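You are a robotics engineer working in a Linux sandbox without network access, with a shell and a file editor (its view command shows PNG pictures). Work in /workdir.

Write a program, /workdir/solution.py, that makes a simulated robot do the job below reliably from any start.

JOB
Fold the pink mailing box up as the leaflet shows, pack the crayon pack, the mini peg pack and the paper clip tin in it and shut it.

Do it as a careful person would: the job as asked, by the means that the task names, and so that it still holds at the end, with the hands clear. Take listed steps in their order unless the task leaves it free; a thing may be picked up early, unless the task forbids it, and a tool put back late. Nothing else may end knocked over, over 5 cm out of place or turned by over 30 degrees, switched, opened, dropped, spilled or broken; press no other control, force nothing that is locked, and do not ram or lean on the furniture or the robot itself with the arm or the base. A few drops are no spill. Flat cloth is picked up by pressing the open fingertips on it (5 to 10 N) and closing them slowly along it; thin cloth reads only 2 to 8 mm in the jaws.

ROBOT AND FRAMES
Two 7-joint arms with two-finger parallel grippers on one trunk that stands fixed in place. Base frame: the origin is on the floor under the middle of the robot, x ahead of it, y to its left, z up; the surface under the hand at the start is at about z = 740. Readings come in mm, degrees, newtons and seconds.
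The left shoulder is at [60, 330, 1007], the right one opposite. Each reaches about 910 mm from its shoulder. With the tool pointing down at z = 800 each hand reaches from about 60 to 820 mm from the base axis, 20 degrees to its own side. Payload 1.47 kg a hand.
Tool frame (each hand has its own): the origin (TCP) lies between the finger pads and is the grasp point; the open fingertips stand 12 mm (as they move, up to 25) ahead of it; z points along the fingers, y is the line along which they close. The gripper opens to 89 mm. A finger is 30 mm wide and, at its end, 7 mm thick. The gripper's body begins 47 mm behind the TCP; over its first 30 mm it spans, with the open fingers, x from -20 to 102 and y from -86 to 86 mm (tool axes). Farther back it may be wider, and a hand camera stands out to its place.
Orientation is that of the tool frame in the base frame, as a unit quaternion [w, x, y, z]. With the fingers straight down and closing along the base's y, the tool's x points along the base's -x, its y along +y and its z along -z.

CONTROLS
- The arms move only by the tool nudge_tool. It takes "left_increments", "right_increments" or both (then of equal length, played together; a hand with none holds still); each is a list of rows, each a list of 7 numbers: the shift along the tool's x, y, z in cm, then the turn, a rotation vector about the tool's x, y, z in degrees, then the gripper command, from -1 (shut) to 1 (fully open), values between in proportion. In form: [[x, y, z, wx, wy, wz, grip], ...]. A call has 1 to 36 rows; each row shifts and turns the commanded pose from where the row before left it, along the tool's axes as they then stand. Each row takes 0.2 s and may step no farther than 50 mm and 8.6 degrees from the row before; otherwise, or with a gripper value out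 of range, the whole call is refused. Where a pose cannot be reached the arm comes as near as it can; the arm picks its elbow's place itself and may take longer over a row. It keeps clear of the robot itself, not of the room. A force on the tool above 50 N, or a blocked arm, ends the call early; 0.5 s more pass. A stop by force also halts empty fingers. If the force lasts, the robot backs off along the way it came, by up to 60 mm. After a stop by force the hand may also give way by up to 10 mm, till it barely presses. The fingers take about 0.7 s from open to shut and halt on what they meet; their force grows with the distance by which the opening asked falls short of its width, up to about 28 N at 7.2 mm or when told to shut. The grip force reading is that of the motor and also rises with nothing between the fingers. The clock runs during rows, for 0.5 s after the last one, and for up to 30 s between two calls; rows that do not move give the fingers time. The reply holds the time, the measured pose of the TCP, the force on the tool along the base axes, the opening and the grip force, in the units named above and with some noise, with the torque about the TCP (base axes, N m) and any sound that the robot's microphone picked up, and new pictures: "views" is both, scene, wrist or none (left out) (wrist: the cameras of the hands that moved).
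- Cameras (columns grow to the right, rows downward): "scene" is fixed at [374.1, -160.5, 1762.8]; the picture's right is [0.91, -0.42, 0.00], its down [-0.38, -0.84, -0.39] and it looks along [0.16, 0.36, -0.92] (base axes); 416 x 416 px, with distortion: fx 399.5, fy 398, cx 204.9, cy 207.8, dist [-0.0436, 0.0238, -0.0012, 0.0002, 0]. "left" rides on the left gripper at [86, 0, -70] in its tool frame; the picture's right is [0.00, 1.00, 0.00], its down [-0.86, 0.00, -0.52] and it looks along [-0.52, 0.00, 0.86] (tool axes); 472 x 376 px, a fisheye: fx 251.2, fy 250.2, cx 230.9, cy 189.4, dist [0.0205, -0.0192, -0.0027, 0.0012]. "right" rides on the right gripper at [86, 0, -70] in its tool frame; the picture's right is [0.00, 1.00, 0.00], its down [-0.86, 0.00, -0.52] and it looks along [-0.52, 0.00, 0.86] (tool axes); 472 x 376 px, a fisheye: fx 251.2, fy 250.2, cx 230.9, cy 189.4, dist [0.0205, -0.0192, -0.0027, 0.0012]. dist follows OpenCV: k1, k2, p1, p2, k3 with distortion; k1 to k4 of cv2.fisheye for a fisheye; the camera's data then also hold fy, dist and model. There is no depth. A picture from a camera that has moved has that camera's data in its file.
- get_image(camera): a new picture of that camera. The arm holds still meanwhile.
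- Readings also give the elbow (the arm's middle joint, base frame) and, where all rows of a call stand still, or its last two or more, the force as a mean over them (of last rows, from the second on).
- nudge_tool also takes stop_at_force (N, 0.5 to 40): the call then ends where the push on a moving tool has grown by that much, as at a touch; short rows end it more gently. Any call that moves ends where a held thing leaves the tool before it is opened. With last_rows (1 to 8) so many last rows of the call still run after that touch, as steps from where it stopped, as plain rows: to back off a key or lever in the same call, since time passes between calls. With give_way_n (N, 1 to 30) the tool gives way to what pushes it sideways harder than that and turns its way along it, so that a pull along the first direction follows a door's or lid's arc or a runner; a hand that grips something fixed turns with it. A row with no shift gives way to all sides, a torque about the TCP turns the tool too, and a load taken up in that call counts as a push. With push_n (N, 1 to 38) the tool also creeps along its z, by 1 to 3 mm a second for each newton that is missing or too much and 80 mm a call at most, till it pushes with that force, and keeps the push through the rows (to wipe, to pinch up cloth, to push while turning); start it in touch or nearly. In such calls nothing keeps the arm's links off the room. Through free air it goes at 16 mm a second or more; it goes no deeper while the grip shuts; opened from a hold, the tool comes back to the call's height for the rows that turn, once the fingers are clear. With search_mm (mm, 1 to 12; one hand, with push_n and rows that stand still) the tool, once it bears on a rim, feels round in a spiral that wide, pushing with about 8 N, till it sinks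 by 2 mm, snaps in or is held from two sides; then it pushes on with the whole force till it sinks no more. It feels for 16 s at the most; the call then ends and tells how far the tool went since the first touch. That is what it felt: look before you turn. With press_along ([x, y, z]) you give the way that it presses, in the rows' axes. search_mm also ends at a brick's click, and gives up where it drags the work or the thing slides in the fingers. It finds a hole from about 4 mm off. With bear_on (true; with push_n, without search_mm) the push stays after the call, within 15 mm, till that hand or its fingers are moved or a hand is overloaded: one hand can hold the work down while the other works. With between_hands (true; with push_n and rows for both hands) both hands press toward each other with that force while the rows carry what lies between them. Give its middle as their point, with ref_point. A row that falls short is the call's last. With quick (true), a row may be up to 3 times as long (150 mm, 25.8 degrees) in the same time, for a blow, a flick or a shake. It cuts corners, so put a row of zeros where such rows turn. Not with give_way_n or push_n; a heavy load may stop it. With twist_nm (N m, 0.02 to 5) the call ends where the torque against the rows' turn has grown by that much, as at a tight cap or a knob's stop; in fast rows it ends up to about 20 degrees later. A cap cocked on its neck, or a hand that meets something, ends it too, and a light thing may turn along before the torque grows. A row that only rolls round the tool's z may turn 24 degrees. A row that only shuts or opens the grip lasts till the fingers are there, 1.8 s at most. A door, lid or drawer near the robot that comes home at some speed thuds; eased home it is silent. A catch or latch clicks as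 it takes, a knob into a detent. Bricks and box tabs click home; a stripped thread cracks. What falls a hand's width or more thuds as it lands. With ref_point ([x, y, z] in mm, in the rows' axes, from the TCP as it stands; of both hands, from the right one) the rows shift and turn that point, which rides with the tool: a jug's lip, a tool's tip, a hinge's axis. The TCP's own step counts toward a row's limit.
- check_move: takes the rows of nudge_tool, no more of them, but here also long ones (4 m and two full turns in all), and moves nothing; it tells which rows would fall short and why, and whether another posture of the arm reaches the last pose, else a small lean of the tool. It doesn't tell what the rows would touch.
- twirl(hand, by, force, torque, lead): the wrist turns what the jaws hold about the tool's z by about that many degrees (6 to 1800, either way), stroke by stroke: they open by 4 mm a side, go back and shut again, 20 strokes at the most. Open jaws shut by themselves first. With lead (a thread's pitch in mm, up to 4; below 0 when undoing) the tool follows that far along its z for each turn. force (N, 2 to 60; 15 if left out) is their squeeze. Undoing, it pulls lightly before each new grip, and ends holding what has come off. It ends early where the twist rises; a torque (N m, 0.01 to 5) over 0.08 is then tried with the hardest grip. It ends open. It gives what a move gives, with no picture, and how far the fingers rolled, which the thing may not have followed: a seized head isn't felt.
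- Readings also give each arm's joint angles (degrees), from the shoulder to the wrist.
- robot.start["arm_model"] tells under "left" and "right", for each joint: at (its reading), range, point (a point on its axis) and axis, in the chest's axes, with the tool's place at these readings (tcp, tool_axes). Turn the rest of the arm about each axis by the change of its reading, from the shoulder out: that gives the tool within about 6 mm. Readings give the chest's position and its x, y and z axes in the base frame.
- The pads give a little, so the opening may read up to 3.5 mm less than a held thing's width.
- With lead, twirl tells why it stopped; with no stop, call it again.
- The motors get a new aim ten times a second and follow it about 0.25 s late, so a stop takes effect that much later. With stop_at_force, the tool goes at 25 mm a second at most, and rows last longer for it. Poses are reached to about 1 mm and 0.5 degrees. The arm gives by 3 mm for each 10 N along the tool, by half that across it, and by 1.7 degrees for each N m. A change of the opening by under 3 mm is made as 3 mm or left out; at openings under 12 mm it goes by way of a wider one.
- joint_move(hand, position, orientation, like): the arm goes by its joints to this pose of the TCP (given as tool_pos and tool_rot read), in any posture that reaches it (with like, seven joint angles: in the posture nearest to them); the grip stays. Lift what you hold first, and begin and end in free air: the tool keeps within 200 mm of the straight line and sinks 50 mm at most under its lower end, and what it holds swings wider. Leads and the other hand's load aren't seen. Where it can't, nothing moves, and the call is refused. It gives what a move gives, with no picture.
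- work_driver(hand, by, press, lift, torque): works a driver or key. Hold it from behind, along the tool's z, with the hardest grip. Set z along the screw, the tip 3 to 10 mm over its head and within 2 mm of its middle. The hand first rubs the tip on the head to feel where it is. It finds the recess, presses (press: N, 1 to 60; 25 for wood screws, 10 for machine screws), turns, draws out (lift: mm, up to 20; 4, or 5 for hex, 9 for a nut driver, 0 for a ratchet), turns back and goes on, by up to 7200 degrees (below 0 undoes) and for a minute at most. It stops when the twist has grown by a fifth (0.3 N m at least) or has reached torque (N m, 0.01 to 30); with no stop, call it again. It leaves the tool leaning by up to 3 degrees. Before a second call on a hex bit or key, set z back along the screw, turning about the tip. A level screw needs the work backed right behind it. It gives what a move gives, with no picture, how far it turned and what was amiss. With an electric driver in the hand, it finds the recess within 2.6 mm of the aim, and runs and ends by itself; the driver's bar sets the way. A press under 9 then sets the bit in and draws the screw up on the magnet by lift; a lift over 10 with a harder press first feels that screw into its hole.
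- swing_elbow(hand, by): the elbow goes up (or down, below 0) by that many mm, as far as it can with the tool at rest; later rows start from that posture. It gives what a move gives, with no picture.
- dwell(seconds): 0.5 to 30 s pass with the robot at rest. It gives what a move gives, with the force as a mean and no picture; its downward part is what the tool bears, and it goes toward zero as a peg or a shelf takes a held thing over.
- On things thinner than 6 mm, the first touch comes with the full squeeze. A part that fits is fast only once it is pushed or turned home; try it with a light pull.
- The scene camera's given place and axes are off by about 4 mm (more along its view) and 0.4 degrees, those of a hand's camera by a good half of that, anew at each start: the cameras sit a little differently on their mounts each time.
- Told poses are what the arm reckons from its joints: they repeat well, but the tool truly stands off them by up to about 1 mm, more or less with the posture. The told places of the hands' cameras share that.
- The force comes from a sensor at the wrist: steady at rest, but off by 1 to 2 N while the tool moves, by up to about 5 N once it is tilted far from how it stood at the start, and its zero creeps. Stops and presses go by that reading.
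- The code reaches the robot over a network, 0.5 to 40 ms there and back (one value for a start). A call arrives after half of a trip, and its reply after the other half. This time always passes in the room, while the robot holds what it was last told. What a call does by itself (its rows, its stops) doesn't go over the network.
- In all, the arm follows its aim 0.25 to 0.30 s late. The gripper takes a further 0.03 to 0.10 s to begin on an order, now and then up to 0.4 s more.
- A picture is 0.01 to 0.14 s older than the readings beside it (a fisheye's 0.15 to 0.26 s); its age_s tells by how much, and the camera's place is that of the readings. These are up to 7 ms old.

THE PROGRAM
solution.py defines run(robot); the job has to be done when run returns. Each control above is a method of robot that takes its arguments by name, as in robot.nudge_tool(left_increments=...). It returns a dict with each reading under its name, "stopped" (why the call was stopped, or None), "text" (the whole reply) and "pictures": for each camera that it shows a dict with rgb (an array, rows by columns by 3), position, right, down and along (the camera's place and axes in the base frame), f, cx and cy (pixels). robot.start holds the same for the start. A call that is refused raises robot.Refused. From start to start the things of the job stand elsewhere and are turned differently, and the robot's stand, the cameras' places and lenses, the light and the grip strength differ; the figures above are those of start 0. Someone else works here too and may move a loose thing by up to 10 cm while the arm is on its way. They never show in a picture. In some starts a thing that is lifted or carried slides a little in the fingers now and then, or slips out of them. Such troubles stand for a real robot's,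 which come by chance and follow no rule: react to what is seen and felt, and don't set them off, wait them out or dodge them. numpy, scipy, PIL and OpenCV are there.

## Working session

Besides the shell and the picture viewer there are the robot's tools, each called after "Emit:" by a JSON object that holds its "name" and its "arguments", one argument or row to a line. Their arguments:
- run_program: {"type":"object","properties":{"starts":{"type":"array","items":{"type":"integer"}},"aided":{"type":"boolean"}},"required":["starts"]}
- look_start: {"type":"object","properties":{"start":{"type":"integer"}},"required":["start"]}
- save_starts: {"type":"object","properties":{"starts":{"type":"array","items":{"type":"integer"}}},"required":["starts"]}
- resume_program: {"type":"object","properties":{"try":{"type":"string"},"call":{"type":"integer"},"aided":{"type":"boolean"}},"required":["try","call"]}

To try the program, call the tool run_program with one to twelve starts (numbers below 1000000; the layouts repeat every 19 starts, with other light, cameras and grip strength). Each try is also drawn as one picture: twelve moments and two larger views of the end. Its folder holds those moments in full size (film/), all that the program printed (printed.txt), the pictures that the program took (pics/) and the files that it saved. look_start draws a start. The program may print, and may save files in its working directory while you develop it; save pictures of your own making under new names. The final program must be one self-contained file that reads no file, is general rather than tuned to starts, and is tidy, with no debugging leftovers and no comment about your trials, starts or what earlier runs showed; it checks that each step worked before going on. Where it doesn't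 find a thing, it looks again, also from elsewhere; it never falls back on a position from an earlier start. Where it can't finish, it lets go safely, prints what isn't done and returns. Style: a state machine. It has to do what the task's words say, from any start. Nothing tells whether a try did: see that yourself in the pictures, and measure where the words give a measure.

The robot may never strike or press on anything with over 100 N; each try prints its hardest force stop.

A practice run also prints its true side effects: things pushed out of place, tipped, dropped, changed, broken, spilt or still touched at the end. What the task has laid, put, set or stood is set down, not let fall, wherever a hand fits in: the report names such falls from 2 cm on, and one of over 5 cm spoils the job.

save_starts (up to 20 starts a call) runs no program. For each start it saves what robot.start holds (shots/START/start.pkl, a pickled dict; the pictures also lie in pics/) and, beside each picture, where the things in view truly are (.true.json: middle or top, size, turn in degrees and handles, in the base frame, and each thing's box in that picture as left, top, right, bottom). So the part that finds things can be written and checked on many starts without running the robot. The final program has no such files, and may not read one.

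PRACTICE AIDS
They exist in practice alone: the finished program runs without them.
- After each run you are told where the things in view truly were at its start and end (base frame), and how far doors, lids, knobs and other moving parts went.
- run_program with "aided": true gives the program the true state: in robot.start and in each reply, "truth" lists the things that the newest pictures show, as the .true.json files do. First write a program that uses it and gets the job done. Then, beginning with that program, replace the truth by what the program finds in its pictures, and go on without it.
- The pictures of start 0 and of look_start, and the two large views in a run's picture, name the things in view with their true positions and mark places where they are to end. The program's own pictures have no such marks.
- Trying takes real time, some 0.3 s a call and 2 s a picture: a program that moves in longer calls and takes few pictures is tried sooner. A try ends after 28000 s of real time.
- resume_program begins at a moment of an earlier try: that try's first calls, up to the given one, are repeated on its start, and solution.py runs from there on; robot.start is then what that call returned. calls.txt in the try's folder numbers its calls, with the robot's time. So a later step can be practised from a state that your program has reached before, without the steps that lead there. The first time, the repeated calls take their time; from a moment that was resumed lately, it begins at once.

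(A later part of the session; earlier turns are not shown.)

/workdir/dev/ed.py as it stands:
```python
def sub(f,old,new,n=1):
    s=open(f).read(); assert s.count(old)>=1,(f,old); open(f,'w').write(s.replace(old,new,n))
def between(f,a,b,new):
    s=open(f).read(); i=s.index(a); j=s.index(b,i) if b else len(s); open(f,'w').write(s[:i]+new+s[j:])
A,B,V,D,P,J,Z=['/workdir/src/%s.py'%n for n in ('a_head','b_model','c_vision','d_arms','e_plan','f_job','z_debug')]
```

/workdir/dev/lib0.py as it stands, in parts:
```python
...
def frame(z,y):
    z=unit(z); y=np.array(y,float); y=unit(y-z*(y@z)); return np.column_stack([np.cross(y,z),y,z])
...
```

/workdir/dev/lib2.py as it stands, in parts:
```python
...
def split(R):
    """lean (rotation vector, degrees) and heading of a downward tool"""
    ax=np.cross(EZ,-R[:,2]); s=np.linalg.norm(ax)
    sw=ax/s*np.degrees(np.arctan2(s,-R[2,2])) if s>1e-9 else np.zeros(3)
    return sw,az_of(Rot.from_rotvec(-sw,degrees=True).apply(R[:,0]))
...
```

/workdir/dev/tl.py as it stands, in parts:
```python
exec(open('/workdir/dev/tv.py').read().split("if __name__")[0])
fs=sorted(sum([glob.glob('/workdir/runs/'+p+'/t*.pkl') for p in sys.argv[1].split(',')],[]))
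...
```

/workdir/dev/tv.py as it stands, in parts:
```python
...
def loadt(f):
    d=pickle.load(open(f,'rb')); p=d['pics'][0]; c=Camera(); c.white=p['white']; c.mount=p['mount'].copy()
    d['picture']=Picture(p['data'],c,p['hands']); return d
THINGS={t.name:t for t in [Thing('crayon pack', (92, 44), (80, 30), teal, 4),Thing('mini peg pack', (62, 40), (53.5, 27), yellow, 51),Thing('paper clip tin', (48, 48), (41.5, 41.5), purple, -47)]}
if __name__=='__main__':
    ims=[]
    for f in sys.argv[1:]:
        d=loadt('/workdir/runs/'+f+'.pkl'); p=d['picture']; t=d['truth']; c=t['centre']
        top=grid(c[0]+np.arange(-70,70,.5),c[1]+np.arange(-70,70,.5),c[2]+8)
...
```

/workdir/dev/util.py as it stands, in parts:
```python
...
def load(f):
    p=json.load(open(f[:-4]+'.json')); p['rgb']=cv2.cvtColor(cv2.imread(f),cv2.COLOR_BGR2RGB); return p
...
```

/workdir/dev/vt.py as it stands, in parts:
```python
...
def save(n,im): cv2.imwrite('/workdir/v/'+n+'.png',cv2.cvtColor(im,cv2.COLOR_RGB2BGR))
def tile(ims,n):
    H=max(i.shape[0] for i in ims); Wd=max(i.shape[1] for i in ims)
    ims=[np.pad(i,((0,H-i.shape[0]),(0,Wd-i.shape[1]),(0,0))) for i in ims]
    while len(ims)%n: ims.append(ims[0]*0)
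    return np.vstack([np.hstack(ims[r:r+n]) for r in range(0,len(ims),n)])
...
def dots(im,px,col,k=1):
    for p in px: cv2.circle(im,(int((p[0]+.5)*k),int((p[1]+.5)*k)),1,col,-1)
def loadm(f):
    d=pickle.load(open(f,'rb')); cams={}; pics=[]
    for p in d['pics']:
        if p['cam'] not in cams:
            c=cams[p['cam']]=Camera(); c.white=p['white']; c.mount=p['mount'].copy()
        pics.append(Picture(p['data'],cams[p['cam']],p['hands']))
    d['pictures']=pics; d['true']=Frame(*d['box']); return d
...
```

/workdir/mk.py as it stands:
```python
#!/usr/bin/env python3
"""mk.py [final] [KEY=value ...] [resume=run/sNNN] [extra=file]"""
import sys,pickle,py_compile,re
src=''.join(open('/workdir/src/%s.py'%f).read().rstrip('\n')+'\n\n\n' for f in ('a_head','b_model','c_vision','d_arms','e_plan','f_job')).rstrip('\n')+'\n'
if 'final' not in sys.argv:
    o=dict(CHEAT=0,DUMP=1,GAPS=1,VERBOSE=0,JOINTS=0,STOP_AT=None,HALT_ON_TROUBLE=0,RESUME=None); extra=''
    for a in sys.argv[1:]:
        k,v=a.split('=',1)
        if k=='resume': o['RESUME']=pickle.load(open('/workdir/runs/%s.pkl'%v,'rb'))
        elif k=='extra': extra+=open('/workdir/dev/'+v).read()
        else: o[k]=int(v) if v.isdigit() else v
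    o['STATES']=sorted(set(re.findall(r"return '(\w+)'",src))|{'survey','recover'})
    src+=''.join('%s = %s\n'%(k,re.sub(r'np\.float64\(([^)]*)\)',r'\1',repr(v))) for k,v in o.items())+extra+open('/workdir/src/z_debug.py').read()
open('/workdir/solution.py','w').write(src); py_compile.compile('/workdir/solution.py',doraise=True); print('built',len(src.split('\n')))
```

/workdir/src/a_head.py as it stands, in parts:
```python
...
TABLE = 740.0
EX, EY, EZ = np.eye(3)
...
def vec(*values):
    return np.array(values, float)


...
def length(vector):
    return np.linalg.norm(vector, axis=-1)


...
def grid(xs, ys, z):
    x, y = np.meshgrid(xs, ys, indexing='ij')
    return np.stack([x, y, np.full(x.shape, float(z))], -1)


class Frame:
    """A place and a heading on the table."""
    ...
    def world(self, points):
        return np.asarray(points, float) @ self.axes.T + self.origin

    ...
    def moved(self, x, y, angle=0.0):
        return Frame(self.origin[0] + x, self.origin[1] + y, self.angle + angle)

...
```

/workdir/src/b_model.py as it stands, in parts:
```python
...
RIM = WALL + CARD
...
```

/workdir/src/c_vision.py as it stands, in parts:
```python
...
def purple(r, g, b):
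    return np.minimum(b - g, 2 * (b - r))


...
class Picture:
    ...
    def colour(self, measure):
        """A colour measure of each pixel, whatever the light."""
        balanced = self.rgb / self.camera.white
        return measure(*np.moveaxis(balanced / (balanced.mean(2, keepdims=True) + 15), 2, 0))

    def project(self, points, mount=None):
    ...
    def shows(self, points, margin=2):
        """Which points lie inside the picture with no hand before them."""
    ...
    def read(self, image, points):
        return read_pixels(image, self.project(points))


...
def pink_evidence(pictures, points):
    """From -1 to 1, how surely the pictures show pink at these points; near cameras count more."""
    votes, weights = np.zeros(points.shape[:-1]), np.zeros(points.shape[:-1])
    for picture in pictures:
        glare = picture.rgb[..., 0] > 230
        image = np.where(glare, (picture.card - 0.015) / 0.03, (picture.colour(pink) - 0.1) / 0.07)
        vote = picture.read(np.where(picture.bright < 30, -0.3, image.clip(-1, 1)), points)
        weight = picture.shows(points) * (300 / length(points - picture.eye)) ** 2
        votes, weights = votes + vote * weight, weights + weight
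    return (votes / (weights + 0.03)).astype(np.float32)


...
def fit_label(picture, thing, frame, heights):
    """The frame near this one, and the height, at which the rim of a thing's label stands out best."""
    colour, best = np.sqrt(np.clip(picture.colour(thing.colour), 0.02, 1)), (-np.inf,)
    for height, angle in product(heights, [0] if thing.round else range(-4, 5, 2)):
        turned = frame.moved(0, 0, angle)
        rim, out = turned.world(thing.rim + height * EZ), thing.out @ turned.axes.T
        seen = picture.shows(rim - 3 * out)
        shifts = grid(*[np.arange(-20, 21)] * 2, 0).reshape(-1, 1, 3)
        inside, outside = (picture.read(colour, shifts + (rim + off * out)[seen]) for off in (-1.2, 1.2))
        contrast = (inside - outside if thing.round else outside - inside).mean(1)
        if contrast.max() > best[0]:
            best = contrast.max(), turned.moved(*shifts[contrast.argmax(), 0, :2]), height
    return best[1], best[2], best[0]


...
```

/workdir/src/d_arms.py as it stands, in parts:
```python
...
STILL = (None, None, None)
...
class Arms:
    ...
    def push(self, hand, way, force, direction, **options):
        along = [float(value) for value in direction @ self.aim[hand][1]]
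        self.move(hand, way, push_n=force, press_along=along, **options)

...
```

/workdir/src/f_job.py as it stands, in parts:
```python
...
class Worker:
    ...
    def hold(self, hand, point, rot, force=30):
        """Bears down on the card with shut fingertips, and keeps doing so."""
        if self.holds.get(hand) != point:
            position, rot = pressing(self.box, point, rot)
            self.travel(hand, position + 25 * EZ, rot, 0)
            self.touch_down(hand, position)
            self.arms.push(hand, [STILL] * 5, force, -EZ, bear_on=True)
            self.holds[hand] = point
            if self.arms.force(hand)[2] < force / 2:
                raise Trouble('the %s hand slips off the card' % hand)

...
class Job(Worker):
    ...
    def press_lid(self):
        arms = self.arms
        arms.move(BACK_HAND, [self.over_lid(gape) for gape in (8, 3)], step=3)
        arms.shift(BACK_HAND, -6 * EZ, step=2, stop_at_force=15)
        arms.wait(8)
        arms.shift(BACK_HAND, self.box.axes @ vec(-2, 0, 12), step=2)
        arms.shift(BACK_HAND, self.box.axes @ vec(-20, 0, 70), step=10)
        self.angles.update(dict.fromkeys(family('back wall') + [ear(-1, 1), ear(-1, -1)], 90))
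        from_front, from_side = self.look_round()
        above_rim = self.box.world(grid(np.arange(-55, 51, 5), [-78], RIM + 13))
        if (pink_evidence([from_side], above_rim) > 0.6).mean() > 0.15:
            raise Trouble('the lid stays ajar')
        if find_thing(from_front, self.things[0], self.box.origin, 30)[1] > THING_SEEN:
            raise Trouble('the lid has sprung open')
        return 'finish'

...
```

View /workdir/v/a.png

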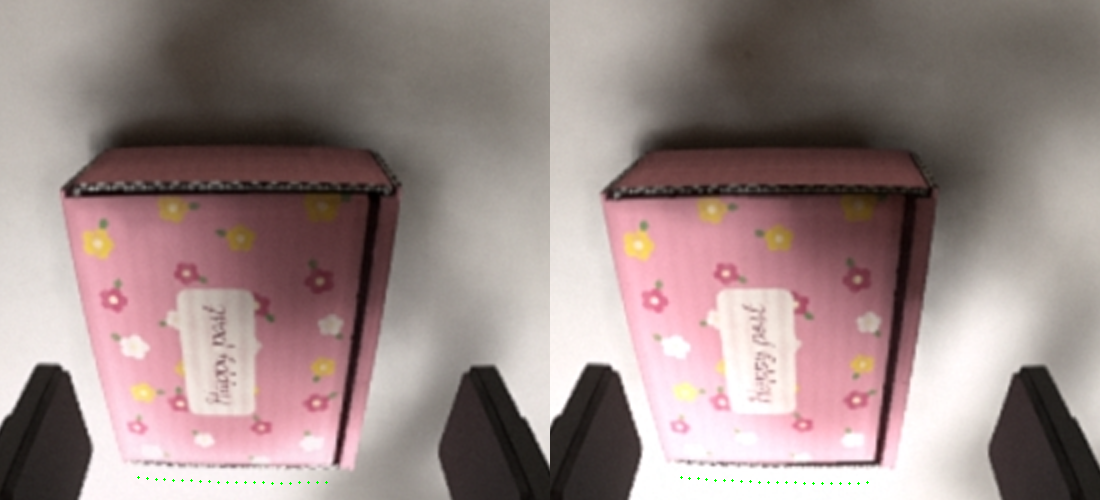

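```bash
cd /workdir && cat dev/tv.py | head -20; cat > dev/th.py <<'EOF'
exec(open('/workdir/dev/tv.py').read().split("if __name__")[0])
ims=[]
for f in sys.argv[1:]:
    d=loadt('/workdir/runs/'+f+'.pkl'); p=d['picture']; th=THINGS[d['thing']]; t=d['truth']; c=vec(*t['centre'])
    fr=Frame(*c[:2],t['yaw']); rim=fr.world(th.rim+(c[2]+8-TABLE)*EZ); px=p.project(rim); m=px.mean(0).astype(int)
    k=3
    col=np.sqrt(np.clip(p.colour(th.colour),0.02,1))
    for src in (np.asarray(p.data['rgb']),np.repeat((col*255).astype(np.uint8)[...,None],3,2)):
        im=cv2.resize(src,None,fx=k,fy=k,interpolation=cv2.INTER_CUBIC); dots(im,px,(0,255,0),k)
        ims.append(im[max(0,(m[1]-50)*k):(m[1]+50)*k,(m[0]-60)*k:(m[0]+60)*k])
save('a',tile(ims,4))
EOF
python3 dev/th.py 066_start1/t327 066_start6/t349 066_start7/t335 066_start5/t342
```

```text
exec(open('/workdir/dev/vt.py').read())
def loadt(f):
    d=pickle.load(open(f,'rb')); p=d['pics'][0]; c=Camera(); c.white=p['white']; c.mount=p['mount'].copy()
    d['picture']=Picture(p['data'],c,p['hands']); return d
THINGS={t.name:t for t in [Thing('crayon pack', (92, 44), (80, 30), teal, 4),Thing('mini peg pack', (62, 40), (53.5, 27), yellow, 51),Thing('paper clip tin', (48, 48), (41.5, 41.5), purple, -47)]}
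if __name__=='__main__':
    ims=[]
    for f in sys.argv[1:]:
        d=loadt('/workdir/runs/'+f+'.pkl'); p=d['picture']; t=d['truth']; c=t['centre']
        top=grid(c[0]+np.arange(-70,70,.5),c[1]+np.arange(-70,70,.5),c[2]+8)
        px=p.project(top).astype(np.float32); im=cv2.remap(np.asarray(p.data['rgb']),px,None,cv2.INTER_CUBIC)
        th=THINGS[d['thing']]; ev=np.sqrt(np.clip(p.read(p.colour(th.colour),top)/0.8,0.05,1))*p.shows(top)
        ims.append(np.vstack([im,np.repeat((ev*255).astype(np.uint8)[...,None],3,2)]))
    save('a',tile(ims,5))
```

View /workdir/v/a.png

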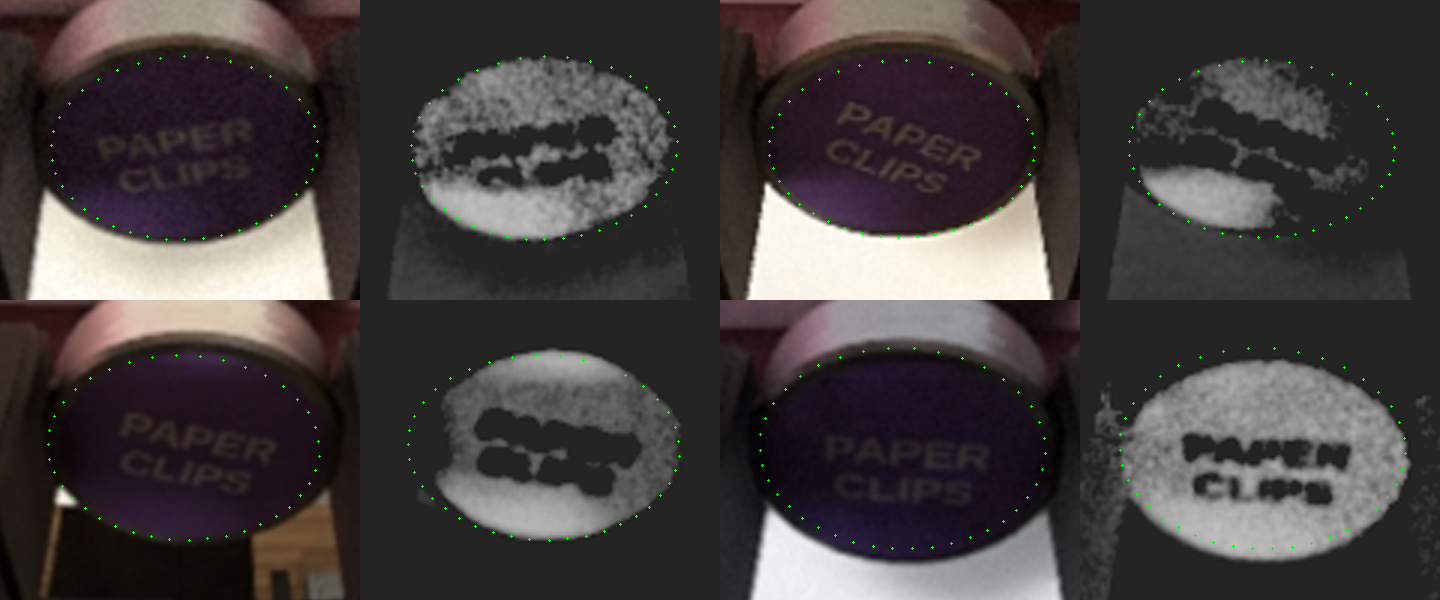

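```bash
cd /workdir && cat > dev/te2.py <<'EOF'
exec(open('/workdir/dev/tv.py').read().split("if __name__")[0])
from multiprocessing import Pool
def fl(picture, thing, frame, heights, k):
    colour, best = np.sqrt(np.clip(picture.colour(thing.colour), 0.02, 1)), (-np.inf,)
    shifts = grid(*[np.arange(-10, 11)] * 2, 0).reshape(-1, 1, 3)
    for height, angle in product(heights, [0] if thing.round else range(-4, 5, 2)):
        turned = frame.moved(0, 0, angle)
        rim, out = turned.world(thing.rim + height * EZ), thing.out @ turned.axes.T
        seen = picture.shows(rim - 3 * out)
        inside, outside = (picture.read(colour, shifts + (rim + off * out)[seen]) for off in (-1.2, 1.2))
        contrast = (inside - outside if thing.round else outside - inside).mean(1) - k * length(shifts[:,0])**2
        if contrast.max() > best[0]:
            best = contrast.max(), turned.moved(*shifts[contrast.argmax(), 0, :2]), height
    return best[1], best[2], best[0]
def one(f):
    d=loadt(f); t=d['truth']
    if not t or d['height']<30: return None
    th=THINGS[d['thing']]; c=vec(*t['centre']); out=[]
    for off in (0,0.5):
        if th.round: th.colour=lambda r,g,b: np.minimum(b-g,2*(b-r)+off)
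        for k in (0,0.002,0.005,10):
            hs=d['height']-np.arange(-2,15,2); fr,h,sc=fl(d['picture'],th,Frame(*d['around'][:2],t['yaw']),hs,k)
            out.append((length(fr.origin[:2]-c[:2]),h-(c[2]+8-TABLE),sc))
    return f,th.name,np.array(out)
if __name__=='__main__':
    fs=sorted(sum([glob.glob('/workdir/runs/'+p+'/t*.pkl') for p in sys.argv[1].split(',')],[]))
    R=[r for r in Pool(2).map(one,fs) if r]
    np.set_printoptions(precision=2)
    for n in THINGS:
        A=np.array([r[2] for r in R if r[1]==n]); print(n,len(A)); print(' mean',A[...,0].mean(0),'\n max ',A[...,0].max(0),'\n dh  ',np.abs(A[...,1]).max(0),'\n minc',A[...,2].min(0))
EOF
python3 dev/te2.py '06[3-6]*'; cat dev/vo.py
```

```text
crayon pack 12
 mean [1.62 1.69 1.69 1.8  1.62 1.69 1.69 1.8 ] 
 max  [2.69 2.69 2.69 3.79 2.69 2.69 2.69 3.79] 
 dh   [2.37 2.37 2.37 6.17 2.37 2.37 2.37 6.17] 
 minc [0.43 0.43 0.42 0.24 0.43 0.43 0.42 0.24]
mini peg pack 11
 mean [1.15 1.14 1.14 1.36 1.15 1.14 1.14 1.36] 
 max  [2.08 2.61 2.61 2.86 2.08 2.61 2.61 2.86] 
 dh   [2.49 1.89 1.89 1.89 2.49 1.89 1.89 1.89] 
 minc [0.36 0.36 0.35 0.17 0.36 0.36 0.35 0.17]
paper clip tin 12
 mean [3.41 1.9  1.48 1.45 1.09 1.12 1.25 1.45] 
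 max  [9.   3.86 3.86 2.4  2.24 2.24 2.27 2.4 ] 
 dh   [7.47 3.97 2.37 1.67 1.97 1.97 1.97 2.33] 
 minc [0.12 0.09 0.08 0.08 0.36 0.36 0.35 0.19]
exec(open('/workdir/dev/vt.py').read())
things=[Thing('crayon pack',(92,44),(80, 30),teal,4),Thing('mini peg pack',(62,40),(53.5, 27),yellow,51),Thing('paper clip tin',(48,48),(41.5, 41.5),purple,-47)]
for run in sorted(sum([glob.glob('/workdir/runs/'+p) for p in sys.argv[1].split(',')],[])):
    if not os.path.exists(run+'/m01.pkl'): continue
    d=loadm(run+'/m01.pkl'); T=pickle.load(open(sorted(glob.glob(run+'/s*.pkl'))[1],'rb'))['truth']; line=run[14:]
    for t in things:
        r=[find_thing(p,t,(550,0),600) for p in d['pictures']]; e=[length(f.origin[:2]-T[t.name]['centre'][:2]) if f else 999 for f,s in r]
        good=[s for (f,s),x in zip(r,e) if x<25]; bad=[s for (f,s),x in zip(r,e) if x>=25]; k=np.argmax([s for f,s in r])
        line+=' | %s good %.2f bad %.2f err %.0f'%(t.name[:3],max(good+[0]),max(bad+[0]),e[k])
    print(line,flush=True)
```

```bash
cd /workdir && cat runs/065_start8/printed.txt | head; python3 - <<'EOF'
exec(open('dev/ed.py').read())
sub(V,"np.minimum(b - g, 2 * (b - r))","np.minimum(b - g, 2 * (b - r) + 0.5)")
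sub(V,"""        image = np.where(glare, (picture.card - 0.015) / 0.03, (picture.colour(pink) - 0.1) / 0.07)
""","""        cast = max(picture.camera.white @ (1, -2, 1), 0)
        image = np.where(glare, (picture.card - cast - 0.015) / 0.03, (picture.colour(pink) - 0.1) / 0.07)
""")
sub(V,"""    for height, angle in product(heights, [0] if thing.round else range(-4, 5, 2)):
""","""    shifts = grid(*[np.arange(-10, 11)] * 2, 0).reshape(-1, 1, 3)
    for height, angle in product(heights, [0] if thing.round else range(-4, 5, 2)):
""")
sub(V,"""        shifts = grid(*[np.arange(-20, 21)] * 2, 0).reshape(-1, 1, 3)
""","")
sub(V,"outside - inside).mean(1)\n","outside - inside).mean(1) - 0.002 * length(shifts[:, 0]) ** 2\n")
sub(J,"""            self.arms.push(hand, [STILL] * 5, force, -EZ, bear_on=True)
            self.holds[hand] = point""","""            for share in (0.5, 1):
                self.arms.push(hand, [STILL] * 4, share * force, -EZ, bear_on=True)
            self.holds[hand] = point""")
EOF
cat > dev/lid3.py <<'EOF'
exec(open('/workdir/dev/vt.py').read())
for f in sorted(sum([glob.glob('/workdir/runs/'+p+'/m*.pkl') for p in sys.argv[1].split(',')],[])):
    if pickle.load(open(f,'rb'))['state']!='press_lid': continue
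    d=loadm(f); front,sidep=d['pictures']; box=d['true']
    ev=pink_evidence([sidep],box.world(grid(np.arange(-55,51,5),[-78],RIM+13))); print(f[14:],'%.2f %.2f'%(ev.max(),(ev>0.6).mean()),'L=%.0f'%d['angles'].get('lid',0),'cast %.3f'%(sidep.camera.white@(1,-2,1)),end=' | ')
EOF
python3 dev/lid3.py '06*'; echo; python3 dev/vo.py '064*,066*' & python3 dev/te.py '064*,066*'; wait
```

```text
355 drop paper clip tin -20 99 [-20.2 164.    8. ] 180 -179.0
365 END pack t=735 S+=89 S-=91 FE+=90 FE-=90 BE+=89 BE-=90 W+=95 W-=92 F=46 BW=35 FW=90 WT=79 IW=100
064_start0/m31.pkl -0.95 0.00 L=93 cast -0.064 | 064_start0/m36.pkl -0.97 0.00 L=94 cast -0.064 | 064_start0/m41.pkl -0.87 0.00 L=94 cast -0.064 | 064_start0/m46.pkl -0.56 0.00 L=95 cast -0.064 | 064_start0/m51.pkl -0.41 0.00 L=94 cast -0.064 | 064_start10/m31.pkl -0.31 0.00 L=94 cast 0.010 | 064_start10/m36.pkl -0.77 0.00 L=94 cast 0.010 | 064_start10/m41.pkl 0.07 0.00 L=94 cast 0.010 | 064_start10/m46.pkl -0.11 0.00 L=95 cast 0.010 | 064_start10/m51.pkl -0.13 0.00 L=95 cast 0.010 | 064_start3/m31.pkl -0.48 0.00 L=93 cast -0.061 | 066_start1/m31.pkl -0.35 0.00 L=93 cast -0.047 | 066_start2/m31.pkl -0.97 0.00 L=93 cast -0.097 | 066_start4/m31.pkl 0.74 0.32 L=93 cast 0.000 | 066_start4/m36.pkl 0.87 0.55 L=94 cast 0.000 | 066_start4/m41.pkl -0.30 0.00 L=94 cast 0.000 | 066_start5/m31.pkl -0.18 0.00 L=95 cast 0.008 | 066_start6/m32.pkl -0.30 0.00 L=93 cast -0.028 | 066_start7/m31.pkl -0.76 0.00 L=93 cast -0.017 | 
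064_start0 | cra good 0.45 bad 0.00 err 5 | min good 0.46 bad 0.12 err 5 | pap good 0.48 bad 0.00 err 4
064_start10 | cra good 0.49 bad 0.10 err 6 | min good 0.43 bad 0.11 err 4 | pap good 0.48 bad 0.13 err 4
crayo rest 32 err mean 1.6 max 3.0 ang max 1 score 0.44..0.61 dh 
mini  rest 28 err mean 0.9 max 2.1 ang max 1 score 0.44..0.61 dh 
paper rest 28 err mean 1.8 max 10.1 ang max 0 score 0.32..0.53 dh 
     066_start1/t332 [-10.    1.3] 0.33 0
     066_start6/t354 [-9.6  0.4] 0.32 0
crayo held 12 err mean 1.7 max 2.7 ang max 0 score 0.43..0.51 dh [1, 0, -1, 0, 2, 0, 1, 0, 0, 0, -2, 0]
mini  held 11 err mean 1.1 max 2.6 ang max 0 score 0.36..0.45 dh [-2, 0, 0, -1, -1, 0, 0, -2, -1, -1, -1]
paper held 12 err mean 1.1 max 2.2 ang max 0 score 0.36..0.45 dh [0, 0, -1, -2, 0, 0, 0, 0, 0, 1, -1, -1]
064_start3 | cra good 0.37 bad 0.10 err 2 | min good 0.50 bad 0.00 err 3 | pap good 0.45 bad 0.10 err 3
064_start8 | cra good 0.37 bad 0.10 err 3 | min good 0.36 bad 0.10 err 2 | pap good 0.42 bad 0.10 err 6
066_start1 | cra good 0.38 bad 0.09 err 4 | min good 0.47 bad 0.13 err 0 | pap good 0.40 bad 0.09 err 2
066_start2 | cra good 0.43 bad 0.10 err 6 | min good 0.36 bad 0.14 err 7 | pap good 0.38 bad 0.10 err 4
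066_start4 | cra good 0.42 bad 0.10 err 2 | min good 0.42 bad 0.11 err 5 | pap good 0.45 bad 0.10 err 1
066_start5 | cra good 0.41 bad 0.10 err 6 | min good 0.45 bad 0.11 err 3 | pap good 0.52 bad 0.00 err 4
066_start6 | cra good 0.48 bad 0.10 err 2 | min good 0.37 bad 0.11 err 3 | pap good 0.47 bad 0.10 err 4
066_start7 | cra good 0.34 bad 0.13 err 11 | min good 0.43 bad 0.16 err 4 | pap good 0.43 bad 0.10 err 6
```

```bash
cd /workdir && python3 - <<'EOF'
exec(open('/workdir/dev/vt.py').read())
np.set_printoptions(precision=3)
d=loadm('runs/066_start4/m36.pkl'); front,p=d['pictures']; box=d['true']; print(p.camera.white)
for y,z in ((-78,RIM+13),(-78,RIM+25),(-70,RIM)):
    pts=box.world(grid(np.arange(-55,51,15),[y],z))
    print(np.array([p.read(p.rgb[...,k].copy(),pts).ravel() for k in range(3)]).T.astype(int).tolist(), p.read(p.card,pts).ravel())
EOF
```

```text
[1.039 1.    0.961]
[[243, 236, 238], [243, 235, 236], [244, 235, 237], [242, 235, 236], [242, 235, 235], [242, 234, 236], [240, 233, 235], [242, 235, 236]] [0.039 0.038 0.042 0.032 0.031 0.038 0.037 0.034]
[[242, 235, 236], [243, 236, 237], [243, 236, 236], [240, 233, 233], [240, 233, 234], [241, 234, 235], [242, 234, 235], [241, 233, 234]] [0.036 0.033 0.032 0.023 0.029 0.03  0.036 0.039]
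[[243, 225, 234], [238, 223, 223], [242, 225, 234], [242, 220, 231], [243, 217, 227], [241, 213, 221], [238, 204, 215], [235, 206, 216]] [0.107 0.061 0.109 0.14  0.163 0.167 0.208 0.195]
```

```bash
cd /workdir && python3 - <<'EOF'
exec(open('dev/ed.py').read())
sub(V,"""        cast = max(picture.camera.white @ (1, -2, 1), 0)
""","")
sub(V,"picture.card - cast - 0.015","picture.card - 0.015")
sub(J,"(pink_evidence([from_side], above_rim) > 0.6).mean() > 0.15","(from_side.read(from_side.colour(pink), above_rim) > 0.15).mean() > 0.15")
EOF
cat > dev/lid3.py <<'EOF'
exec(open('/workdir/dev/vt.py').read())
for f in sorted(sum([glob.glob('/workdir/runs/'+p+'/m*.pkl') for p in sys.argv[1].split(',')],[])):
    if pickle.load(open(f,'rb'))['state']!='press_lid': continue
    d=loadm(f); front,p=d['pictures']; box=d['true']
    ev,on=(p.read(p.colour(pink),box.world(grid(np.arange(-55,51,5),[y],z))) for y,z in ((-78,RIM+13),(-65,RIM))); print(f[14:-4],'%.2f on %.2f'%(ev.max(),(on>0.15).mean()),end=' | ')
EOF
python3 dev/lid3.py '06*'; ./mk.py
```

```text
064_start0/m31 -0.08 on 0.27 | 064_start0/m36 -0.02 on 0.00 | 064_start0/m41 -0.07 on 0.00 | 064_start0/m46 0.05 on 0.00 | 064_start0/m51 0.06 on 0.00 | 064_start10/m31 0.01 on 0.45 | 064_start10/m36 -0.22 on 0.00 | 064_start10/m41 0.01 on 0.05 | 064_start10/m46 0.01 on 0.05 | 064_start10/m51 0.01 on 0.05 | 064_start3/m31 0.01 on 0.05 | 066_start1/m31 -0.10 on 0.18 | 066_start2/m31 -0.01 on 0.59 | 066_start4/m31 0.03 on 0.77 | 066_start4/m36 0.02 on 0.41 | 066_start4/m41 -0.09 on 0.18 | 066_start5/m31 0.01 on 0.36 | 066_start6/m32 -0.37 on 0.00 | 066_start7/m31 0.03 on 0.55 | built 1814
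```

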